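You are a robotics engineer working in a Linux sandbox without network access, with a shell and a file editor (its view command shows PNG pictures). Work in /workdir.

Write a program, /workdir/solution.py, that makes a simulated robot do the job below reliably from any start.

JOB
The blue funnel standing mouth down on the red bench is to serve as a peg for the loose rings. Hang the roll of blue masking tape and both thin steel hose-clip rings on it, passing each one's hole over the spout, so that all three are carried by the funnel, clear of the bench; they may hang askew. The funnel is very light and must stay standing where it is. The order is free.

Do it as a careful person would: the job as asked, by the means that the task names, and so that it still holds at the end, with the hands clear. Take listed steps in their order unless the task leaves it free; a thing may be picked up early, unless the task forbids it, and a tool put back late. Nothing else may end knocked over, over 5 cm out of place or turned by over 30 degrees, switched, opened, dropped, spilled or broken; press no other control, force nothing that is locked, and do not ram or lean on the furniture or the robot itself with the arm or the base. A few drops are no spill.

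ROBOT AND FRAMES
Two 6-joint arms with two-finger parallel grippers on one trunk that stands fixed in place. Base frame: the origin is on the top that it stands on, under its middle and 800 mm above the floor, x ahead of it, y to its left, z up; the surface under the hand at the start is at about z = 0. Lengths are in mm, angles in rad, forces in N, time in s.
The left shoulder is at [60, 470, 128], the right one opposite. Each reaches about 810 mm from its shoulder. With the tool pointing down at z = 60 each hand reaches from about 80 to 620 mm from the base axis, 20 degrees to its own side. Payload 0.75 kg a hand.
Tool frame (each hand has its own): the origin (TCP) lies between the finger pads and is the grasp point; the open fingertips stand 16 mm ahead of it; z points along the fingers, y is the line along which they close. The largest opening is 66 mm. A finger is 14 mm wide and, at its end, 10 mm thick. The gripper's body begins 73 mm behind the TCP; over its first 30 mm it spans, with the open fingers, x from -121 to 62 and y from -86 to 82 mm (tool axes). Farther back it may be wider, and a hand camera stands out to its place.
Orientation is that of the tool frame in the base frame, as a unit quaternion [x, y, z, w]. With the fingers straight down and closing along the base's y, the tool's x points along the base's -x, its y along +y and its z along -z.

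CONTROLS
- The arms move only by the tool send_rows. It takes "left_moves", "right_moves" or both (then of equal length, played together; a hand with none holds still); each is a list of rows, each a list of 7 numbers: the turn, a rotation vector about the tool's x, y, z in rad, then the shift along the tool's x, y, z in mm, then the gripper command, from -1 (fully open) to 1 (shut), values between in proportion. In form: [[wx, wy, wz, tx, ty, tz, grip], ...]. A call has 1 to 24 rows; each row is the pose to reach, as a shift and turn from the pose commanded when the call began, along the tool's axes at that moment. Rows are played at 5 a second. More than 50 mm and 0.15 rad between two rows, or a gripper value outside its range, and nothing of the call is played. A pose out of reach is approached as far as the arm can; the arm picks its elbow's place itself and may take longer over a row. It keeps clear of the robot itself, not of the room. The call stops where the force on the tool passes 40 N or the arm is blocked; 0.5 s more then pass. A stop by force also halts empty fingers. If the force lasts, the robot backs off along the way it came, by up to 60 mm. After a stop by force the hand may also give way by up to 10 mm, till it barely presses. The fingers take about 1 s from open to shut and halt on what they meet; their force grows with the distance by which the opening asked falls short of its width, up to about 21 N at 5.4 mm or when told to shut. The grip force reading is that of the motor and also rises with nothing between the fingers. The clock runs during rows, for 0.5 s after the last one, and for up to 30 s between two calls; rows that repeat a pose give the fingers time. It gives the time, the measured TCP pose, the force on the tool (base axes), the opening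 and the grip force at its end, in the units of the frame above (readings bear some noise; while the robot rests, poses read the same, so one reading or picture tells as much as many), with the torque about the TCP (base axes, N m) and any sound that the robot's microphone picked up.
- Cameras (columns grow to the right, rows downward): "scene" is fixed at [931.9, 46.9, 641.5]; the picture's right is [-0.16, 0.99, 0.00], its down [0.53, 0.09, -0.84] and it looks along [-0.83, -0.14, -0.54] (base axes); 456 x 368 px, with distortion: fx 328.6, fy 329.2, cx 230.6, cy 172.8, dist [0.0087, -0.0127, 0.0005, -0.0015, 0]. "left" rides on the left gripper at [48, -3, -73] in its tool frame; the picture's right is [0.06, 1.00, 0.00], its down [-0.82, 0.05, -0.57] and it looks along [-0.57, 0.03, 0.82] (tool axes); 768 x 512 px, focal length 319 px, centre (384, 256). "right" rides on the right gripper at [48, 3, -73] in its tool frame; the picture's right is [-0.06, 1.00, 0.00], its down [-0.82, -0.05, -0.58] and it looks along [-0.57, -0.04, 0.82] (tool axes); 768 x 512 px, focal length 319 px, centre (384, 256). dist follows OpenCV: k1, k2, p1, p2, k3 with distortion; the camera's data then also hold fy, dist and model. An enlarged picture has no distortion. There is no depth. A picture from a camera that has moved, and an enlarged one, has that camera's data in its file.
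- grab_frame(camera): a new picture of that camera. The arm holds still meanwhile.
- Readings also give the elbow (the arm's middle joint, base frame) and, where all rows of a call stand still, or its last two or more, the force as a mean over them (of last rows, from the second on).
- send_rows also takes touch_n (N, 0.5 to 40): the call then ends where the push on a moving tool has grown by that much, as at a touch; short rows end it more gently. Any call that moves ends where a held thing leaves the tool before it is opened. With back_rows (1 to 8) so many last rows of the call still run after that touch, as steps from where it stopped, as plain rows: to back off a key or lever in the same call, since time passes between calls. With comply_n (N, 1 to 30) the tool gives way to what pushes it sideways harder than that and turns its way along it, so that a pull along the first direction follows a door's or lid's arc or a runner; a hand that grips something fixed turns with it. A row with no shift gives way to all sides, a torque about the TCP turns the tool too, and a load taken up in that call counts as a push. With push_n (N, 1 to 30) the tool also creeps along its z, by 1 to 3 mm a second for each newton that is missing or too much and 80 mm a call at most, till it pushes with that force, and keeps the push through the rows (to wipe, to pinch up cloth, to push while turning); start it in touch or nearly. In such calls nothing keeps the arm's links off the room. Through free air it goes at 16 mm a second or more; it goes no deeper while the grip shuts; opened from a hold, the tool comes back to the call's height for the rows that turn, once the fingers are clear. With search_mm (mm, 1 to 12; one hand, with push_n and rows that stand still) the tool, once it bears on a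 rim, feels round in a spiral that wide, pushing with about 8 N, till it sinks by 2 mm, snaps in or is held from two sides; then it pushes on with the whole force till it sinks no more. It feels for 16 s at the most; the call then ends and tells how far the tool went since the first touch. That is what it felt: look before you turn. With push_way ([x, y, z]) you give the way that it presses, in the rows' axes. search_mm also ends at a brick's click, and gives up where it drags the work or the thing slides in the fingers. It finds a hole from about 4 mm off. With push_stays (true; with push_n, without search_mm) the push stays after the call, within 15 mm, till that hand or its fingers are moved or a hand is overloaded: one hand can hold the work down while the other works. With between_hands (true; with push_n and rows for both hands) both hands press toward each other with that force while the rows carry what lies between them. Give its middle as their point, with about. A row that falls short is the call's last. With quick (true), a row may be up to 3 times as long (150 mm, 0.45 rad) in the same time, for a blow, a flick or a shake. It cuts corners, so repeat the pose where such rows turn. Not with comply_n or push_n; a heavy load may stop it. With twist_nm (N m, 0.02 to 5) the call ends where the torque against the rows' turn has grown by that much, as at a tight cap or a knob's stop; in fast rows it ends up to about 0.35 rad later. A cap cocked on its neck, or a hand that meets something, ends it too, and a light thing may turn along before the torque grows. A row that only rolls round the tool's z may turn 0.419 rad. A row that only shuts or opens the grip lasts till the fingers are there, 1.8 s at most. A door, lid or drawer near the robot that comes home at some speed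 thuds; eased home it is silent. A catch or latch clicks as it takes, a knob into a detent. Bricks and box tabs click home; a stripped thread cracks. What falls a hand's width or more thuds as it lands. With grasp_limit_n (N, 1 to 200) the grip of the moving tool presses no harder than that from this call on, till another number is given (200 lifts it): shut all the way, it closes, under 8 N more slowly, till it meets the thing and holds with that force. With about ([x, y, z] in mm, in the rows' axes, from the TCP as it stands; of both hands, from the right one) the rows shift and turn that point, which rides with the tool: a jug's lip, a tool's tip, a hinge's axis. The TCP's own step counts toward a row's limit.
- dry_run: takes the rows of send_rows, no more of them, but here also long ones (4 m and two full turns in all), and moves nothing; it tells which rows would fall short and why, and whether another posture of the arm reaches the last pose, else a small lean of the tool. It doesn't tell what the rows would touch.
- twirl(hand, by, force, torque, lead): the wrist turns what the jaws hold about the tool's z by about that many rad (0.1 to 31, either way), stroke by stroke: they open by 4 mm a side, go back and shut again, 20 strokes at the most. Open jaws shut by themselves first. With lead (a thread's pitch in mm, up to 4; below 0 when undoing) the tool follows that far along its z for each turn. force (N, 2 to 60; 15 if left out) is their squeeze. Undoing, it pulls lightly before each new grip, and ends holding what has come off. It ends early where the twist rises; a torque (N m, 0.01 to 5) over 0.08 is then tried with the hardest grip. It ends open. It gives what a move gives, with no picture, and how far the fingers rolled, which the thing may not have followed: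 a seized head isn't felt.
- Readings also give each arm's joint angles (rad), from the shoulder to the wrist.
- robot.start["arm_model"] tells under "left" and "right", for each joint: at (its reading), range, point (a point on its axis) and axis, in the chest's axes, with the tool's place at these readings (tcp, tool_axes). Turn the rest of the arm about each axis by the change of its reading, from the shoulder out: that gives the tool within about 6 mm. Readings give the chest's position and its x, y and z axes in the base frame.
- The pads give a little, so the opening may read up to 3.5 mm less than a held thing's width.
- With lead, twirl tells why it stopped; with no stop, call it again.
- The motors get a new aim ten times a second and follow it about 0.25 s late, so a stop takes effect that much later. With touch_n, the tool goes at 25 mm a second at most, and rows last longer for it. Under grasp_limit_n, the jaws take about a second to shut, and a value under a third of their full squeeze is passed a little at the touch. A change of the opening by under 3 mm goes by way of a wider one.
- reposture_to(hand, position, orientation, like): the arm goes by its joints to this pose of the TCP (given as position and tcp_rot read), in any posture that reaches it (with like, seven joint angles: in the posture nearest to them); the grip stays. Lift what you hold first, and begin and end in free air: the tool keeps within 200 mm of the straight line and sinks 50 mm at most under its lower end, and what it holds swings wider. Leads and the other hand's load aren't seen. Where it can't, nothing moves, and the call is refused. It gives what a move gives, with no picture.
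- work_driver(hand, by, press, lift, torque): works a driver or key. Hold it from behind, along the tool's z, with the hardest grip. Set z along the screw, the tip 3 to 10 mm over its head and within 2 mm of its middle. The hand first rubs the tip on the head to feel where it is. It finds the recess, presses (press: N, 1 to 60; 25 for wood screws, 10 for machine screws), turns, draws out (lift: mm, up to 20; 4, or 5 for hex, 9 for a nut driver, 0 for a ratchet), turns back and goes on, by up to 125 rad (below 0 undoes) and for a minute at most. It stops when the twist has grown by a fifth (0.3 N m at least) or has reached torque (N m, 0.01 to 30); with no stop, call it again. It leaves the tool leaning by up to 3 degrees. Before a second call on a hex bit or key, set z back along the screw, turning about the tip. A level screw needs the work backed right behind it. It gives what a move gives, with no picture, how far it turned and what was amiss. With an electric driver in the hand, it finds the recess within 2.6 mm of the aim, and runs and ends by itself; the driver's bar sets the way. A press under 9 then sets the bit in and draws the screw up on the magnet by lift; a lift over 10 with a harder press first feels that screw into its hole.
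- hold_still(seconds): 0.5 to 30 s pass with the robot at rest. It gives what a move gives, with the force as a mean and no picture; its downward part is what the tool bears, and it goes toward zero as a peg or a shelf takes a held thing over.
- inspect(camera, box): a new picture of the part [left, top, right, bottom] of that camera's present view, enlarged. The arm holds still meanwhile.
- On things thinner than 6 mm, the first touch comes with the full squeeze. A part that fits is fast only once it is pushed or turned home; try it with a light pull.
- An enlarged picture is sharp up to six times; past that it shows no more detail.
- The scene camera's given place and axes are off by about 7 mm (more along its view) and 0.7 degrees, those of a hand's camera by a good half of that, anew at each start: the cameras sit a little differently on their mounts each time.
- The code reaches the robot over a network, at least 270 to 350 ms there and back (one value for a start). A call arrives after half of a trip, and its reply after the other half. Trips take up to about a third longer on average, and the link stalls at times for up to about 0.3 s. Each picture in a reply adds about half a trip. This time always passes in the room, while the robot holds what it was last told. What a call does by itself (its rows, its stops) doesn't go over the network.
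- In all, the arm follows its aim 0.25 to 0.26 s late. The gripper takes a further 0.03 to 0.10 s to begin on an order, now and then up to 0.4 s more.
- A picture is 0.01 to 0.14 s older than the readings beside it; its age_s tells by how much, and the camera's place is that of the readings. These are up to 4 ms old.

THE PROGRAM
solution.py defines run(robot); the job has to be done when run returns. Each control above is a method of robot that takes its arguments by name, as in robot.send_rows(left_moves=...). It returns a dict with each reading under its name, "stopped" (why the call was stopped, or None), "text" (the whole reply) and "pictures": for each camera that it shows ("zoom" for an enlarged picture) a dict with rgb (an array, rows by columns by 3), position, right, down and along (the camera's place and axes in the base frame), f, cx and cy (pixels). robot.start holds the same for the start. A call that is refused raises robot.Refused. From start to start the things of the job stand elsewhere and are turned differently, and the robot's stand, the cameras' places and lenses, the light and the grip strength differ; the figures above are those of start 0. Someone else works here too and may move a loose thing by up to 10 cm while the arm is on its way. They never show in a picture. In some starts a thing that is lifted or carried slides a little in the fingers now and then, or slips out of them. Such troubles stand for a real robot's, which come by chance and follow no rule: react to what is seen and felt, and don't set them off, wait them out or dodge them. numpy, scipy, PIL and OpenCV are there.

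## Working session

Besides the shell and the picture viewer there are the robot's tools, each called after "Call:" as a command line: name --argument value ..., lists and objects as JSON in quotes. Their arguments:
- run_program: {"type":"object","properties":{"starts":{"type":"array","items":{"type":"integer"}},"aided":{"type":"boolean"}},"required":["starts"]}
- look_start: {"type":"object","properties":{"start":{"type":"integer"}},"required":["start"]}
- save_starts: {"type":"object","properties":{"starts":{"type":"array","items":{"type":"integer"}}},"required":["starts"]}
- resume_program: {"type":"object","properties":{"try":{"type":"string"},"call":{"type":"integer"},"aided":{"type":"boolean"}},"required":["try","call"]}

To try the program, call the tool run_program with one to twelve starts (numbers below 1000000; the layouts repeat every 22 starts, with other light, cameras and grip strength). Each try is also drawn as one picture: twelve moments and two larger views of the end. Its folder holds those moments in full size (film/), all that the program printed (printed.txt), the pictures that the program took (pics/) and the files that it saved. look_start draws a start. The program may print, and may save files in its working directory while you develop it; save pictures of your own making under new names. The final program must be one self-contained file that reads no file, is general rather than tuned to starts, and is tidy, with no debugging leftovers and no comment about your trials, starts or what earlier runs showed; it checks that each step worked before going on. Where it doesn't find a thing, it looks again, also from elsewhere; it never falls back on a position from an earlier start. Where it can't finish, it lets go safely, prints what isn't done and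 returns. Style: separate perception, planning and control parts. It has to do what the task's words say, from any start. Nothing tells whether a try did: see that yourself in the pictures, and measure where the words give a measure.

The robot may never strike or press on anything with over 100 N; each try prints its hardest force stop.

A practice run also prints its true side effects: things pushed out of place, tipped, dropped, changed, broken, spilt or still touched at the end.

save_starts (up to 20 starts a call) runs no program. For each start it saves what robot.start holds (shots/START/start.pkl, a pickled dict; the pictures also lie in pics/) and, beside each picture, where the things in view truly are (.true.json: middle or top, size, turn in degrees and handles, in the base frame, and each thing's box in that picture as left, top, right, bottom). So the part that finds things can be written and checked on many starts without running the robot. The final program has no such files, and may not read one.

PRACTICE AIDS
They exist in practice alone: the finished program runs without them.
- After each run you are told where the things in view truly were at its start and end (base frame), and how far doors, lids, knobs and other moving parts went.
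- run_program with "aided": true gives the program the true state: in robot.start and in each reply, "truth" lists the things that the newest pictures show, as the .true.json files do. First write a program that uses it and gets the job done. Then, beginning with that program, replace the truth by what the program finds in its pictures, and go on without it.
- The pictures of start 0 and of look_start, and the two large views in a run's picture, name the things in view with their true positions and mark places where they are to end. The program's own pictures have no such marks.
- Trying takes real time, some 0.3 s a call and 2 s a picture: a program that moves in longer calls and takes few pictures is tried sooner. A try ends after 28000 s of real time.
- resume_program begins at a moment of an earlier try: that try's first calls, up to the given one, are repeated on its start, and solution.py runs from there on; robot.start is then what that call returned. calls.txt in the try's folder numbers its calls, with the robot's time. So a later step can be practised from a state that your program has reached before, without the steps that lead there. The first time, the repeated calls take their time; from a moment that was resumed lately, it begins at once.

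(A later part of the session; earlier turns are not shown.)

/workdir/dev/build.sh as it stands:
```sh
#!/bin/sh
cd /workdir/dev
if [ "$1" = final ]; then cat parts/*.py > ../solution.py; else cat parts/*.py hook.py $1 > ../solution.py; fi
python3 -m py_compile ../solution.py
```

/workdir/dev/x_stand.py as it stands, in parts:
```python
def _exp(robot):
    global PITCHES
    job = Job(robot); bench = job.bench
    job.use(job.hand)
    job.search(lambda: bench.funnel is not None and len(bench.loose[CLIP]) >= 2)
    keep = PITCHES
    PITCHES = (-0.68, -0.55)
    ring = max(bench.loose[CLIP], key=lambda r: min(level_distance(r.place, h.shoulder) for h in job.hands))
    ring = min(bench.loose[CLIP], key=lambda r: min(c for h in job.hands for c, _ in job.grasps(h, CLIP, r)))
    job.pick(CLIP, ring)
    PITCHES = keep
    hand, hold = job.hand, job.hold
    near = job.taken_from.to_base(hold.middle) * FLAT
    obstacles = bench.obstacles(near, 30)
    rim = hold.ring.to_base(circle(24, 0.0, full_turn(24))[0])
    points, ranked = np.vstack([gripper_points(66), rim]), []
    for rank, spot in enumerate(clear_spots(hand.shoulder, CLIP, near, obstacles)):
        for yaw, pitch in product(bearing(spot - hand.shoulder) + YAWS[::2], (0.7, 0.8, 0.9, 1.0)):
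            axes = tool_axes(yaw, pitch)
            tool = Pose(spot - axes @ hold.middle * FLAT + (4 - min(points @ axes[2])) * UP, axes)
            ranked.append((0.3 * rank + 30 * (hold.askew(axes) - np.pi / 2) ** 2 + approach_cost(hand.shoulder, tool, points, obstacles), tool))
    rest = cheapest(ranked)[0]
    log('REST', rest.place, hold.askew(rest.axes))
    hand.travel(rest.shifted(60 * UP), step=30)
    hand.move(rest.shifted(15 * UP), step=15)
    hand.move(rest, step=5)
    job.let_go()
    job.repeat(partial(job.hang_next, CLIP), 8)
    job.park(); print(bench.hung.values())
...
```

```bash
cd /workdir/dev; cat parts/25_finding*
```

```text
# ---- the things themselves --------------------------------------------------

def best_of(sightings, least=0.0):
    sightings = [sighting for sighting in sightings if sighting.support >= least]
    return max(sightings, key=attrgetter("support"), default=None)


def lies_on_bench(sighting):
    return abs(sighting.place[2]) < 30 and not sighting.tilted


def find_blue(view, pattern, outlines_from, middle, half_width):
    fits = [fit_outlines(view, outlines_from, upright(place), (12, 6, 3, 1.5, 1), (30, 30, 10), 0.06)
            for place in blue_candidates(view, pattern, middle, half_width)]
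    return [fit for fit in fits if lies_on_bench(fit)]


def find_funnel(view, middle, half_width):
    return best_of(find_blue(view, FUNNEL_PATTERN, funnel_outlines, middle, half_width), 0.55)


def find_tapes(view, middle, half_width):
    return [tape for tape in find_blue(view, TAPE_PATTERN, tape_outlines, middle, half_width) if tape.support > 0.3]


def find_clips(view, middle, half_width):
    clips = []
    for place in clip_candidates(view, middle, half_width):
        top = place + CLIP_HEIGHT * UP
        guesses = (upright(place + depth * unit(top - view.camera.place)) for depth in (0, -12, 12))
        fits = [fit_outlines(view, clip_outlines, guess, (3, 2, 1, 1), (30, 30, 12), 0.06) for guess in guesses]
        clip = best_of(filter(lies_on_bench, fits), 0.3)
        if clip:
            clip.housing = find_housing(view, clip.pose)
            clips.append(clip)
    return clips


def find_housing(view, clip):
    """The way from a clip's middle to its screw housing: the pale lump outside the band."""
    ways = heading(full_turn(72))
    points = (HOUSING_RADIUS + np.arange(-2, 3))[:, None, None] * ways + CLIP_HEIGHT * UP
    red = view.sample("red", view.project(clip.to_base(points)))
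    pale = np.nan_to_num(np.clip(1 - red / max(np.median(np.nan_to_num(red)), 0.1), 0, 1)).mean(0)
    pale = sum(np.roll(pale, shift) for shift in range(-5, 6)) / 11
    return clip.axes @ ways[pale.argmax()] if pale.max() > 0.25 else None


def small_lumps(view, middle, half_width, step=1.5):
    """Places at the height of middle where something about as long as a clip has bare bench all round."""
    grid = plane_grid(middle, half_width + 45, step) + middle[2] * UP
    covered = (np.nan_to_num(view.sample("bare", view.project(grid))) < 0.5).astype(np.uint8)
    covered = cv2.morphologyEx(covered, cv2.MORPH_OPEN, np.ones((2, 2)))
    covered = cv2.morphologyEx(covered, cv2.MORPH_CLOSE, np.ones((5, 5)))
    circles = map(cv2.minEnclosingCircle, cv2.findContours(covered, cv2.RETR_LIST, cv2.CHAIN_APPROX_NONE)[0])
    return [grid[int(row), int(column)] for (column, row), radius in circles if 16 < radius * step < 38]


def fit_standing_clip(view, place):
    """The clip on its edge that fits best with its middle near this place. Its support
    is how much more of the bench is hidden where its band should be than round about."""
    frame, band = Pose(place, turn([np.pi / 2, 0, 0])), circle(CLIP_RADIUS, CLIP_HEIGHT / 2, full_turn(36))[0]
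    turns = np.array(list(product(np.linspace(-0.1, np.pi + 0.1, 22), (-0.1, 0.1))))
    shifts = plane_grid(np.zeros(2), 12, 3.0).reshape(-1, 3) @ frame.axes @ Rotation.from_euler("YX", turns).as_matrix()
    states = np.hstack([np.vstack(shifts) - CLIP_HEIGHT / 2 * UP, np.repeat(turns, shifts.shape[1], 0)])

    def penalty(others):
        places, axes = posed_rings(frame, others)
        bare = view.sample("bare", view.project(places[:, None] + band @ axes.swapaxes(1, 2)))
        return 0.3 * np.nan_to_num(bare, nan=0.5).mean(1)

    clip = fit_circles(view, CLIP_CIRCLES, frame, states, penalty, coarse=True).pose
    away = distance_from(view, ring_facets(view, clip, [CLIP_RADIUS], CLIP_HEIGHT)) / view.scale_at(place)
    around, within = ((view.channels["bare"] * zone).sum() / max((view.channels["free"] * zone).sum(), 1)
                      for zone in ((away > 2.5) & (away < 14), away == 0))
    return Sighting(clip, around - within, find_housing(view, clip))


def find_standing_clips(view, middle, half_width):
    mark_bare(view)
    middle = middle * FLAT + np.clip(middle[2], 15, 35) * UP
    clips = (fit_standing_clip(view, place) for place in small_lumps(view, middle, half_width) or [middle])
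    return [clip for clip in clips if clip.support > 0.55]


def bore_likeness(view, funnel):
    """From 0 to 1: how clearly the spout's bore is blue, and darker than its rim all round."""
    rings = [circle(share * SPOUT_BORE, SPOUT_TOP, full_turn(24))[0] for share in (0.3, 0.6, 1.18)]
    light, blue = (np.nan_to_num(view.sample(name, view.project(funnel.to_base(rings)))) for name in ("light", "blue"))
    contrast = np.percentile(light[2], 20) - np.percentile(light[:2], 40)
    return float(np.clip(contrast / 0.9, 0, 1) * (np.median(blue[:2]) > 0.15))


def find_spout(view, expected, half_width):
    """The middle of the spout's tip: a dark blue disc in a lighter rim."""
    step = 0.4
    grid = plane_grid(expected, half_width + 8, step) + expected[2] * UP
    light, blue = (view.sample(name, view.project(grid)) for name in ("light", "blue"))
    bore, known = annulus_mean(light, 0, 0.7 * SPOUT_BORE / step)
    rim = annulus_mean(light, 1.05 * SPOUT_BORE / step, 1.3 * SPOUT_BORE / step)[0]
    blueness = np.clip(annulus_mean(blue, 0, 1.3 * SPOUT_BORE / step)[0] / 0.3, 0, 1)
    score = np.where(known > 0.6, (rim - bore) * blueness, 0.0)
    fits = [fit_outlines(view, spout_outlines, upright(place - SPOUT_TOP * UP), reaches, (20, 20, 10), 0.004, 0.2)
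            for place, reaches in product(peaks(score, grid, 0.2, 6, 4), ((1.5, 0.8, 0.4), (0.5, 0.3)))]
    spout = best_of((Sighting(fit.pose, fit.support * bore_likeness(view, fit.pose)) for fit in fits), 0.4)
    return spout.pose.to_base(SPOUT_TOP * UP) if spout else None


def find_held(view, circles, pinch, last):
    """A ring in the fingers, which may have slid or swung since its last pose. The frame pinch lies
    on the ring's axis, level with the pads; the fingers close along its y and point down its z.
    Round things below it can look alike, so a pose far from the last must fit clearly better."""
    height, before = circles[0][1], state_of(pinch, last)
    anywhere = np.array(list(product(np.linspace(-11, 11, 15), np.linspace(-6, 6, 5),
                                     np.linspace(-height - 6, 2 - height / 2, 5), np.linspace(-1.2, 1.2, 25), [0.0])))
    nearby = before + np.array(list(product(*(np.linspace(-1, 1, n) for n in (5, 3, 5, 3, 3))))) * [6, 3, 6, 0.2, 0.06]

    def penalty(states):
        return 0.03 * np.minimum(np.linalg.norm((states - before) / [5, 5, 5, 0.4, 0.2], axis=1), 2)

    return best_of((fit_circles(view, circles, pinch, states, penalty) for states in (nearby, anywhere)), 0.09)


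def count_hung(view, outlines_from, foot, hole, heights, most):
    """How many rings hang round the funnel, with their feet at about these heights. Each ring's
    outline is hidden before the next is looked for."""
    leans = [*(0.2 * heading(full_turn(5))), *(0.55 * heading(full_turn(8)))]
    guesses = [Pose(foot + height * UP + 0.7 * hole * lean, turn_between(UP, unit(UP + lean)))
               for height, lean in product(heights, leans)]
    reaches = np.array([0.2, 0.1, 0.05, 0.04]) * hole
    for count in range(most):
        fits = (fit_outlines(view, outlines_from, guess, reaches, 8, 0.2) for guess in guesses)
        ring = best_of((fit for fit in fits if level_distance(fit.place, foot) < 0.8 * hole
                        and abs(fit.place[2] - np.mean(heights)) < 22), 0.3 if count else 0.36)
        if ring is None:
            return count
        view.hide_line(ring.pose.to_base(outlines_from(ring.pose.to_local(view.camera.place))[-1].points), 0.6)
    return most


def mark_bare(view):
    """Adds a channel for what shows the red bench, the worn patches that fade out of it, or a blue thing."""
    colours = cv2.GaussianBlur(view.colours, (0, 0), 1.5)
    red, green, blue = cv2.split(colours)
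    painted = (red - green) / (red + green + 20) > 0.19
    slope = np.hypot(*(cv2.Sobel(np.log(colours + 15), -1, *order) for order in ((1, 0), (0, 1)))).max(2) / 8
    faded = (slope < 0.035) & ((red - blue) / (red + blue + 30) > 0.04)
    smooth = cv2.morphologyEx((painted | faded).astype(np.uint8), cv2.MORPH_OPEN, np.ones((5, 5), np.uint8))
    regions = cv2.connectedComponents(smooth, connectivity=4)[1]
    share = np.bincount(regions.ravel(), painted.ravel()) / np.maximum(np.bincount(regions.ravel()), 1)
    bare = painted | (smooth > 0) & (share[regions] > 0.3) | (view.channels["blue"] > 0.3)
    view.channels["bare"] = bare.astype(np.float32)


class ClutterMap:
    """Where, at a few heights, something other than the job's things may stand on the bench."""
    STEP, HALF_WIDTH, MIDDLE = 4.0, 720.0, np.array([200.0, 0.0, 0.0])
    LEVELS = np.array([0.0, 25.0, 50.0])

    def __init__(self):
        self.grid = plane_grid(self.MIDDLE, self.HALF_WIDTH, self.STEP)
        self.weight = np.full((len(self.LEVELS), *self.grid.shape[:2]), 1e-3)
        self.covered = 0.7 * self.weight

    def add(self, view):
        """Near and steep views count the most."""
        mark_bare(view)
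        bare = np.array([view.sample("bare", view.project(self.grid + level * UP)) for level in self.LEVELS])
        rays = view.camera.place - self.grid
        weight = np.where(np.isfinite(bare), (300 * rays[..., 2] / (rays ** 2).sum(-1)) ** 4, 0.0)
        self.covered += weight * np.nan_to_num(1 - bare)
        self.weight += weight

    def gaps(self, own_place, own_radius):
        """A function that gives the level distance of points from the clutter. What lies within
        own_radius of own_place is left out, and thin things count only on the bench itself."""
        covered = (self.covered > 0.55 * self.weight) & (
            np.linalg.norm((self.grid - own_place) * FLAT, axis=-1) > own_radius)
        masks = [cv2.morphologyEx(mask.astype(np.uint8), cv2.MORPH_OPEN, np.ones((5, 5) if level else (2, 2), np.uint8))
                 for mask, level in zip(covered, self.LEVELS)]
        maps = np.array([cv2.distanceTransform(1 - mask, cv2.DIST_L2, 5) for mask in masks]) * self.STEP

        def look_up(points):
            cells = np.round((points - self.grid[0, 0])[:, :2] / self.STEP).astype(int)
            columns, rows = np.clip(cells, 0, len(self.grid) - 1).T
            return maps[np.abs(points[:, 2:] - self.LEVELS).argmin(1), rows, columns]

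        return look_up
```

```bash
cd /workdir; python3 dev/show.py 036_start5 33,34,41,45,72,75 3 ; sed -n '96,131p' runs/036_start5/log.txt | grep -vE "^ +err|rows" | cut -c1-130; grep -n "def show\|def main" dev/show.py | head
```

```text
< let_go  cpu 0.0
> pick hose clip 
> survey 
  #44 look 15 
  #46 look 16 
  #48 look 17 
     fit clip s=0.87 at [  86.  -103.7    4.5] tilt [ 7.3 -5.8] | in tool [-234.4   18.9  126.8] [31.6 -8.4]
  #50 look 18 
     fit funnel s=0.68 at [178.4 118.   16.4] tilt [1.8 2.8] | in tool [-324.8   10.9  221.4] [ 2.6 -1.5]
     fit clip s=0.70 at [ 94.  -99.3   5.7] tilt [ 6.4 -5.8] | in tool [-96.9  48.4 254.7] [10.  -7.8]
  #52 look 19 
     fit spout at [191.9 135.3 123.2] | in tool [-71.6 261.3 142.8]
     fit clip s=0.43 at [ 106.9 -100.2    9.1] tilt [ 1.6 -3.6] | in tool [ 66.2  60.2 270.5] [ 5.1 -3.7]
  #54 look 20 
     fit funnel s=0.58 at [194.9 113.6  10.6] tilt [ 0.6 -4.1] | in tool [-51.1  60.7 235.4] [-10.1  -2.7]
     fit tape s=0.82 at [244.9 282.9  18.9] tilt [-0.1 -6.5] | in tool [-224.3   67.2  269.5] [-7.6 -2.7]
< survey  cpu 10.0
> choose_grasp hose clip 
```

View /workdir/m0.png

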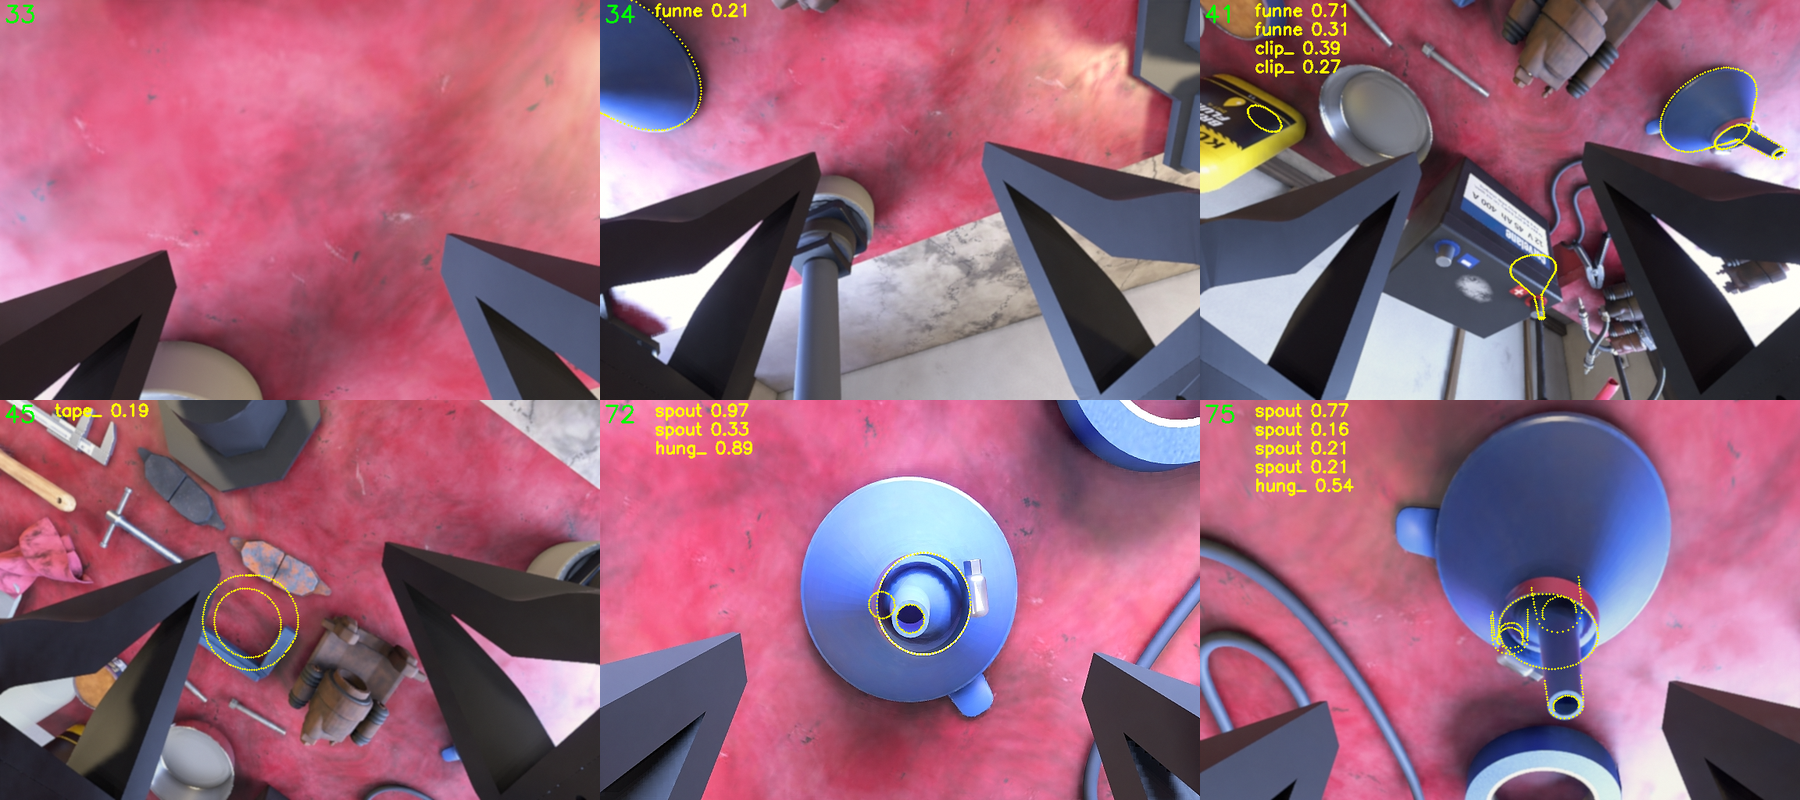

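```bash
cd /workdir/dev; cat t34.py; cat parts/20_perception* | sed -n 1,330p
```

```text
from show import *
import re
from multiprocessing import Pool
def collect(pat):
    out=[]
    for f in sorted(glob.glob(f'/workdir/runs/{pat}_*/data.pkl')):
        run=f.split('/')[3]; st='';fun=None;clips=[];want={};last=None
        for l in open(f.replace('data.pkl','log.txt')):
            if l.startswith('> '): st=l.split()[1]
            if l.startswith('< ') or l.startswith('PRINT'): st=''
            m=re.match(r'\s+truth (funnel|hose clip) (.*)',l)
            if m:
                v=[(np.array(a.split(),float),int(t)) for a,t in re.findall(r'\[(.*?)\] t(\d+)',m[2])]
                if m[1]=='funnel': fun=v[0][0]
                else: clips=v
            m=re.match(r'\s+#\d+ look (\d+) ?(zoom)?',l)
            if m: last=int(m[1]) if m[2] and st=='inspect_funnel' else None
            m=re.match(r'\s+fit spout at \[(.*?)\]',l)
            if m and last is not None and fun is not None:
                want[last]=(np.array(m[1].split(),float),[(c,t) for c,t in clips if c[2]>50 and level_distance(c,fun)<35])
        D=pickle.load(open(f,'rb'))
        out+=[dict(run=run,i=i,d=D[i],tip=tip,clips=cl) for i,(tip,cl) in want.items()]
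    return out
def getview(o):
    d=dict(o['d']); d['cam']=dict(d['cam']); d['cam']['rgb']=cv2.imdecode(d['cam']['rgb'],1)
    v=view_of(d); eye=v.camera.place; tip=o['tip']
    return v,(eye+(tip-eye)*(eye[2]-SPOUT_TOP)/(eye[2]-tip[2]))*FLAT
def supports(o):
    view,foot=getview(o); hole=20.; heights=seat_height(20)+9*np.arange(2); outl=hung_clip_outlines
    leans = [*(0.2 * heading(full_turn(5))), *(0.55 * heading(full_turn(8)))]
    guesses = [Pose(foot + height * UP + 0.7 * hole * lean, turn_between(UP, unit(UP + lean))) for height, lean in product(heights, leans)]
    reaches = np.array([0.2, 0.1, 0.05, 0.04]) * hole; out=[]
    for count in range(2):
        fits = (fit_outlines(view, outl, guess, reaches, 8, 0.2) for guess in guesses)
        ring = best_of((fit for fit in fits if level_distance(fit.place, foot) < 0.8 * hole and abs(fit.place[2] - np.mean(heights)) < 22))
        if ring is None: out.append(0); continue
        out.append(round(ring.support,2)); view.hide_line(ring.pose.to_base(outl(0)[-1].points), 0.6)
    return out, np.degrees(angle_between(view.camera.place-foot-70*UP,UP))
if __name__=='__main__':
    O=collect(sys.argv[1]); R=Pool(2).map(supports,O)
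    for n in range(3):
        print(n,[(s[0],s[1],int(a)) for (s,a),o in zip(R,O) if len(o['clips'])==n])


# =============================================================================
# Perception
# =============================================================================

# Edges of a finger as its own hand's camera sees them: (x, y beyond the pad, z) in the tool frame.
FINGER_OUTLINE = np.array([[17.3, 22.0, -30.0], [8.3, 0.9, 16.0], [8.3, 0.0, 16.0],
                           [-1.7, 0.0, 16.0], [-26.5, 7.0, -52.0]])


class View:
    """A picture, its camera, and the colour channels that the things stand out in."""

    def __init__(self, picture):
        axes = [unit(np.asarray(picture[name], float)) for name in ("right", "down", "along")]
        self.camera = Pose(np.asarray(picture["position"], float), np.column_stack(axes))
        self.focal = np.array([picture["f"], picture.get("fy", picture["f"])], float)
        self.middle = np.array([picture["cx"], picture["cy"]], float) - 0.5
        self.size = np.array(picture["rgb"].shape[1::-1])
        self.colours = rgb = picture["rgb"].astype(np.float32)
        red, green, blue = cv2.split(rgb)
        self.channels = {"blue": (blue - red) / (blue + red + 30),
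                         "red": (red - green) / (red + green + 20),
                         "paint": (red - green) / 100,
                         "light": np.log(green + 15),
                         "pale": np.log((rgb.min(2) + 15) / (rgb.max(2) + 15)),
                         "free": np.ones_like(green)}

    def project(self, points):
        local = self.camera.to_local(points)
        return local[..., :2] / np.maximum(local[..., 2:], 1e-3) * self.focal + self.middle

    def scale_at(self, point):
        """Pixels per mm at this point."""
        return self.focal[0] / max(self.camera.to_local(point)[2], 1.0)

    def sample(self, channel, pixels):
        """Values at a 2-D array of pixels; NaN outside the picture and behind the fingers."""
        columns, rows = np.moveaxis(np.clip(pixels, -1e4, 1e4).astype(np.float32), -1, 0)
        values, free = (cv2.remap(self.channels[name], columns, rows, cv2.INTER_LINEAR)
                        for name in (channel, "free"))
        return np.where(free > 0.99, values, np.nan)

    def finger_wedges(self, tool, opening):
        """The corners of the part of the picture that each finger covers."""
        reach = 20.0 * self.focal[0]
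        return [np.vstack([corners[1:4], corners[1] + reach * unit(corners[0] - corners[1]),
                           corners[3] + reach * unit(corners[4] - corners[3])])
                for corners in (self.project(finger_outline(tool, opening, side)) for side in (-1, 1))]

    def mask_fingers(self, tool, opening):
        """Marks what the fingers cover as unseen."""
        for wedge in self.finger_wedges(tool, opening):
            hull = cv2.convexHull(wedge.round().astype(np.int32))
            cv2.fillConvexPoly(self.channels["free"], hull, 0.0)
            cv2.polylines(self.channels["free"], [hull], True, 0.0, int(self.focal[0] / 45) + 1)

    def hide_line(self, points, width):
        """Marks a closed line of this width (mm) as unseen."""
        cv2.polylines(self.channels["free"], [self.project(points).round().astype(np.int32)], True, 0.0,
                      int(width * self.scale_at(points[0])) + 1)

    def bench_point(self):
        """Where the part of the picture that no finger covers meets the bench."""
        ray = self.camera.axes @ [0.0, -0.3, 1.0]
        return self.camera.place - ray * self.camera.place[2] / min(ray[2], -0.3)

    def box_around(self, point, half_width):
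        """The part of the picture, in its own proportions, that holds this much round a point."""
        half = np.minimum(half_width * self.scale_at(point) * self.size / self.size[1], self.size / 2)
        middle = np.clip(self.project(point), half, self.size - half)
        return [int(v) for v in (*(middle - half), *(middle + half))]


def ring_facets(view, ring, radii, height):
    """The corners, in the picture, of short pieces of a ring."""
    corners = [circle(radius, level, full_turn(36))[0] for radius, level in product(radii, (0.0, height))]
    corners = view.project(ring.to_base(corners)).swapaxes(0, 1)
    return np.hstack([corners, np.roll(corners, 1, 0)])


def distance_from(view, shapes):
    """Per pixel, how many pixels away the nearest of these convex shapes is."""
    clear = np.ones(view.size[::-1], np.uint8)
    for shape in shapes:
        cv2.fillConvexPoly(clear, cv2.convexHull(shape.round().astype(np.int32)), 0)
    return cv2.distanceTransform(clear, cv2.DIST_L2, 5)


def finger_outline(tool, opening, side):
    return tool.to_base((FINGER_OUTLINE + [0, opening / 2, 0]) * [1, side, 1])


@dataclass(eq=False)
class Sighting:
    """A round thing as fitted to a picture: its pose has the middle of its foot as origin."""
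    pose: Pose
    support: float                   # share of its outline that the picture confirms
    housing: np.ndarray = None       # clips: the way from the middle to the screw housing

    @property
    def place(self):
        return self.pose.place

    @property
    def axis(self):
        return self.pose.axes[:, 2]

    @property
    def tilted(self):
        """Whether it leans more than the hand's own error can make it seem to."""
        return angle_between(self.axis, UP) > 0.25


# ---- finding things on the bench --------------------------------------------

def plane_grid(middle, half_width, step):
    offsets = np.arange(-half_width, half_width + step / 2, step)
    x, y = np.meshgrid(middle[0] + offsets, middle[1] + offsets)
    return np.dstack([x, y, np.zeros_like(x)])


def annulus_mean(values, inner, outer):
    """Mean of the known values over an annulus round each cell, and the share that is known."""
    span = np.arange(-int(outer), int(outer) + 1)
    radius = np.hypot(*np.meshgrid(span, span))
    kernel = ((radius >= inner) & (radius <= outer)).astype(np.float32)
    known, total = (cv2.filter2D(image.astype(np.float32), -1, kernel / kernel.sum(),
                                 borderType=cv2.BORDER_CONSTANT)
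                    for image in (np.isfinite(values), np.nan_to_num(values)))
    return total / np.maximum(known, 0.05), known


def peaks(score, grid, least, apart, count):
    """The places of the highest scores, no two closer than apart."""
    score, found = score.copy(), []
    while len(found) < count and score.max() >= least:
        place = grid[np.unravel_index(score.argmax(), score.shape)]
        found.append(place)
        score[np.linalg.norm(grid - place, axis=-1) < apart] = -np.inf
    return found


# Annuli (inner radius, outer radius, height) that are blue (+) or not blue (-), with weights.
TAPE_PATTERN = ((43, 54, 25, 1.0), (0, 34, 25, -0.7), (62, 70, 25, -0.3))
FUNNEL_PATTERN = ((40, 54, 6, 0.5), (0, 30, 36, 0.5), (64, 76, 3, -0.8))


def blue_candidates(view, pattern, middle, half_width, step=2.5):
    grid = plane_grid(middle, half_width + 80, step)
    score = np.zeros(grid.shape[:2])
    for inner, outer, height, weight in pattern:
        blue = np.clip(view.sample("blue", view.project(grid + height * UP)) / 0.12 - 0.3, 0, 1)
        mean, known = annulus_mean(blue, inner / step, outer / step)
        score += np.where(known > 0.35, weight * mean, -1.0)
    return peaks(score, grid, 0.45, 50, 4)


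def moved(image, shift):
    """The image as sampled this many cells (x, y) away from each cell."""
    return np.roll(image, -np.round(shift[1::-1]).astype(int), (0, 1))


def clip_candidates(view, middle, half_width):
    """Places at the height of middle where a thin light or pale line runs round a clip-sized circle."""
    step = float(np.clip(1 / view.scale_at(middle), 0.35, 0.7))
    grid = plane_grid(middle, half_width + 25, step) + middle[2] * UP
    pixels = view.project(grid + CLIP_HEIGHT * UP)
    images = [cv2.GaussianBlur(view.sample(name, pixels), (0, 0), 0.7) for name in ("light", "pale")]
    gap = max(1.1, 1.5 / view.scale_at(middle)) / step
    score = np.zeros_like(images[0])
    ways = heading(np.arange(16) * np.pi / 16)
    for way in ways:
        ridge = np.fmax(*(image - np.maximum(moved(image, gap * way), moved(image, -gap * way))
                          for image in images))
        ridge = np.minimum(np.fmax(ridge / 0.25 - 0.1, 0), 1)
        ridge = cv2.dilate(ridge, np.ones((int(1.5 / step) // 2 * 2 + 1,) * 2, np.uint8))
        score += moved(ridge, CLIP_RADIUS / step * way) + moved(ridge, -CLIP_RADIUS / step * way)
    return peaks(score / (2 * len(ways)), grid, 0.17, 15, 5)


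# ---- fitting outlines -------------------------------------------------------

@dataclass
class Outline:
    """Points of a model's outline with their tangents, and how the outline shows."""
    points: np.ndarray
    tangents: np.ndarray
    rises: dict                      # per channel, the least change going outward; signed
    ridge: bool = False              # a thin line rather than a step


def circle(radius, height, angles):
    return radius * heading(angles) + height * UP, heading(angles + np.pi / 2)


def silhouette(profile, eye, spacing=3.0):
    """Points and tangents of a round solid's outline as seen from eye, in the solid's frame."""
    rim = [(0.0, profile[0][1]), *profile, (0.0, profile[-1][1])]
    distance, toward = np.hypot(eye[0], eye[1]) + 1e-6, bearing(eye)

    def faces_eye(a, b, angles):
        return ((b[1] - a[1]) * (distance * np.cos(angles - toward) - a[0])
                > (b[0] - a[0]) * (eye[2] - a[1]))

    pieces = []
    for below, corner, above in zip(rim, rim[1:], rim[2:]):
        angles = np.linspace(0, 2 * np.pi, max(16, int(2 * np.pi * corner[0] / spacing)), endpoint=False)
        angles = angles[faces_eye(below, corner, angles) != faces_eye(corner, above, angles)]
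        pieces.append(circle(*corner, angles))
    for (r0, z0), (r1, z1) in zip(profile, profile[1:]):
        cosine = (r0 + (r1 - r0) / (z1 - z0) * (eye[2] - z0)) / distance
        for sign in (-1, 1) if abs(cosine) < 1 else ():
            way = heading(toward + sign * np.arccos(cosine))
            foot, top = r0 * way + z0 * UP, r1 * way + z1 * UP
            shares = np.linspace(0, 1, int(np.linalg.norm(top - foot) / spacing) + 2)[1:-1, None]
            pieces.append((foot + shares * (top - foot), np.tile(unit(top - foot), (len(shares), 1))))
    return [np.vstack(part) for part in zip(*pieces)]


def full_turn(count):
    return np.linspace(0, 2 * np.pi, count, endpoint=False)


def funnel_silhouette(eye):
    """The part of the funnel's outline that does not have the funnel itself behind it."""
    points, tangents = silhouette(FUNNEL, eye, spacing=1.5)
    rim_radius, rim_height = FUNNEL[1]
    behind = eye + (points - eye) * (eye[2] - rim_height) / (eye[2] - points[:, 2:])
    clear = (np.hypot(behind[:, 0], behind[:, 1]) > rim_radius - 0.1) | (points[:, 2] <= rim_height)
    return points[clear], tangents[clear]


def bore_outline(eye):
    """The edge of the spout's bore; seen aslant, its far side is lit and has no clear edge."""
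    angles = full_turn(40)
    if angle_between(eye - SPOUT_TOP * UP, UP) > 0.2:
        angles = angles[np.cos(angles - bearing(eye)) > -0.35]
    return Outline(*circle(SPOUT_BORE, SPOUT_TOP, angles), {"light": 0.15})


def funnel_outlines(eye):
    points, tangents = funnel_silhouette(eye)
    return [Outline(points[::2], tangents[::2], {"blue": -0.15}), bore_outline(eye)]


def spout_outlines(eye):
    points, tangents = funnel_silhouette(eye)
    upper = points[:, 2] > SPOUT_TOP - 15
    return [bore_outline(eye), Outline(points[upper], tangents[upper], {"blue": -0.15})]


def tape_outlines(eye):
    return [Outline(*silhouette(((TAPE_OUTER, 0.0), (TAPE_OUTER, TAPE_HEIGHT)), eye), {"blue": -0.15}),
            Outline(*circle(TAPE_CORE, TAPE_HEIGHT, full_turn(90)), {"blue": 0.06})]


def clip_outlines(eye):
    return [Outline(*circle(CLIP_RADIUS, CLIP_HEIGHT, full_turn(90)), {"pale": 0.06, "light": 0.15}, ridge=True)]


def hung_clip_outlines(eye):
    """Against the blue funnel only the band's top edge is pale; its sides mirror the blue."""
    return [Outline(*circle(CLIP_RADIUS, CLIP_HEIGHT, full_turn(90)), {"pale": 0.12}, ridge=True)]


def edge_response(profiles, rise, ridge=False, gap=4):
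    """How much each position along each profile looks like an edge or a line; 1 is just enough."""
    before, after = (np.pad(part, pad, constant_values=np.nan) for part, pad in
                     ((profiles[:, :-gap], ((0, 0), (gap, 0))), (profiles[:, gap:], ((0, 0), (0, gap)))))
    return (profiles - np.maximum(before, after) if ridge else after - before) / rise


def best_offsets(response, offsets):
    """Per row: the offset in the middle of the strongest response near zero, and that response."""
    response = np.nan_to_num(response, nan=-1.0)
    nearness = 1 - 0.4 * (offsets / offsets[-1]) ** 2
    best = (response * nearness).argmax(1)
    strength = response[np.arange(len(best)), best]
    weights = np.clip(response - 0.6 * strength[:, None], 0, None)
    weights *= np.abs(np.arange(len(offsets)) - best[:, None]) <= 6
    return (weights @ offsets) / np.maximum(weights.sum(1), 1e-6), strength


def match_outlines(view, pose, outlines, reach):
    """Searches reach mm to either side of the outlines; gives the model points, the normals
    and the pixels of what was found, and how many points were looked for in all."""
    matches, total = [], 0
    for outline in (outline for outline in outlines if len(outline.points)):
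        points = pose.to_base(outline.points)
        scale = view.scale_at(points.mean(0))
        pixels = view.project(points)
        along = unit(view.project(pose.to_base(outline.points + 0.1 * outline.tangents)) - pixels)
        normals = along[:, ::-1] * [1, -1]
        inward = view.project(pose.to_base(outline.points * UP)) - pixels
        normals *= -np.sign((normals * inward).sum(1))[:, None]
        width = max(1.5, (0.9 if outline.ridge else 0.4) * scale)
        steps = int(4 * reach * scale / width) + 5
        offsets = np.arange(-steps, steps + 1) * width / 4
        probes = pixels[:, None] + offsets[:, None] * normals[:, None]
        lanes = [probes + side * width / 2 * along[:, None] for side in (-1, 0, 1)]
        responses = [edge_response(np.mean([view.sample(name, lane) for lane in lanes], 0), rise, outline.ridge)
                     for name, rise in outline.rises.items()]
        shift, strength = best_offsets(np.max(responses, 0), offsets)
        found = strength > 1
        matches.append((outline.points[found], normals[found], (pixels + shift[:, None] * normals)[found]))
        total += len(points)
    return (*(np.vstack(part) for part in zip(*matches)), total)


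def fit_outlines(view, outlines_from, guess, reaches, spread, tilt_spread, tolerance=0.35):
    """Fits a round model to the picture. The guess is trusted to within spread (mm, along its
    axes) and tilt_spread; each pass searches the next of reaches to either side of the outline."""
    pivot = outlines_from(guess.to_local(view.camera.place))[0].points.mean(0) * UP
    scale = view.scale_at(guess.to_base(pivot))
    tolerance = max(tolerance * scale, 0.6)
    prior = np.r_[np.broadcast_to(spread, 3), tilt_spread, tilt_spread]

    def posed(change):
        rotation = turn([change[3], change[4], 0.0])
        return guess @ Pose(change[:3] + pivot - rotation @ pivot, rotation)

    def misfit(change):
        return ((view.project(posed(change).to_base(points)) - targets) * normals).sum(1)

    def residuals(change, width):
        error = misfit(change) / width
        return np.r_[np.sign(error) * np.sqrt(np.log1p(error ** 2)), change / prior]
```

```bash
cd /workdir/dev; ./build.sh; time python3 t34.py 036 ; time python3 t34.py '03[0-3]' | fold -w 200
```

```text
0 []
1 [(0.82, 0.18, 3), (0.52, 0.24, 30), (0.9, 0.0, 3), (0.91, 0.11, 3), (0.83, 0.13, 1), (0.54, 0.33, 32)]
2 [(0.73, 0.62, 2)]
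0 [(0.0, 0.0, 17), (0.12, 0.0, 17), (0.0, 0.0, 15), (0.0, 0.0, 18), (0.0, 0.0, 15), (0.0, 0.0, 17), (0.0, 0.0, 16), (0.0, 0.0, 16), (0.0, 0.0, 13), (0.11, 0.0, 1), (0.0, 0.0, 2), (0.0, 0.0, 8), (0.0, 
0.0, 10), (0.0, 0.0, 4), (0.0, 0.0, 2), (0.0, 0.0, 5), (0.0, 0.0, 12), (0.0, 0.0, 4), (0.0, 0.0, 4), (0.0, 0.0, 2), (0.0, 0.0, 8), (0.09, 0.0, 10), (0.0, 0.0, 11), (0.0, 0.0, 5), (0.0, 0.0, 4), (0.0, 
0.0, 8), (0.24, 0.0, 3), (0.21, 0.0, 0), (0.0, 0.0, 4), (0.0, 0.0, 10), (0.0, 0.0, 11), (0.0, 0.0, 3), (0.0, 0.0, 6), (0.0, 0.0, 2), (0.0, 0.0, 1), (0.0, 0.0, 7), (0.09, 0.0, 7), (0.07, 0.0, 12)]
1 [(0.7, 0.0, 30), (0.53, 0.13, 17), (0.84, 0.09, 16), (0.74, 0.0, 18), (0.7, 0.0, 15), (0.68, 0.0, 16), (0.69, 0.0, 15), (0.71, 0.0, 16), (0.8, 0.0, 30), (0.86, 0.16, 2), (0.7, 0.09, 2), (0.61, 0.12,
 2), (0.86, 0.2, 10), (0.69, 0.0, 3), (0.78, 0.16, 2), (0.69, 0.0, 2), (0.66, 0.17, 30), (0.64, 0.12, 3), (0.76, 0.11, 2), (0.67, 0.0, 2), (0.87, 0.19, 2), (0.72, 0.14, 10), (0.42, 0.11, 31), (0.79, 0
.0, 3), (0.83, 0.16, 5), (0.79, 0.0, 8), (0.66, 0.11, 1), (0.72, 0.17, 29), (0.84, 0.18, 8), (0.63, 0.09, 27), (0.84, 0.16, 8), (0.72, 0.18, 7), (0.91, 0.19, 5), (0.86, 0.18, 9), (0.46, 0.0, 10), (0.7
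9, 0.0, 7), (0.77, 0.14, 2), (0.83, 0.1, 2), (0.67, 0.09, 5)]
2 [(0.46, 0.39, 17), (0.43, 0.29, 17), (0.38, 0.24, 16), (0.48, 0.28, 18), (0.47, 0.27, 19), (0.31, 0.0, 14), (0.66, 0.52, 25), (0.61, 0.21, 30), (0.7, 0.48, 33), (0.59, 0.48, 16), (0.58, 0.31, 16), (
0.53, 0.48, 30), (0.6, 0.33, 16), (0.66, 0.37, 16), (0.84, 0.71, 1), (0.63, 0.59, 3), (0.64, 0.51, 29), (0.76, 0.66, 10), (0.79, 0.49, 3), (0.8, 0.66, 2), (0.66, 0.5, 2), (0.59, 0.54, 11), (0.59, 0.53
, 3), (0.54, 0.33, 3), (0.68, 0.54, 30), (0.5, 0.41, 28), (0.46, 0.28, 30), (0.64, 0.37, 3), (0.73, 0.53, 2), (0.91, 0.51, 8), (0.58, 0.51, 1), (0.37, 0.28, 9), (0.42, 0.4, 2), (0.91, 0.49, 9), (0.47,
 0.36, 10), (0.71, 0.39, 23), (0.71, 0.39, 2), (0.77, 0.63, 3)]
real	0m7.160s
user	0m13.158s
sys	0m0.168s

real	1m56.323s
user	3m29.441s
sys	0m6.669s
```

```bash
cd /workdir/dev; sed -i 's/PITCHES = (-0.68, -0.55)/PITCHES = (-0.72,)/; s/    job.repeat(partial(job.hang_next, CLIP), 8)/    bench.loose[CLIP] = []; job.widen_search(CLIP); job.finders = job.finders[-1:]\n    job.repeat(lambda: not bench.hung[CLIP] and job.hang_next(CLIP), 4)/' x_stand.py; tail -8 x_stand.py; ./build.sh x_stand.py
```

```text
    hand.travel(rest.shifted(60 * UP), step=30)
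    hand.move(rest.shifted(15 * UP), step=15)
    hand.move(rest, step=5)
    job.let_go()
    bench.loose[CLIP] = []; job.widen_search(CLIP); job.finders = job.finders[-1:]
    job.repeat(lambda: not bench.hung[CLIP] and job.hang_next(CLIP), 4)
    job.park(); print(bench.hung.values())
_run = _exp
```

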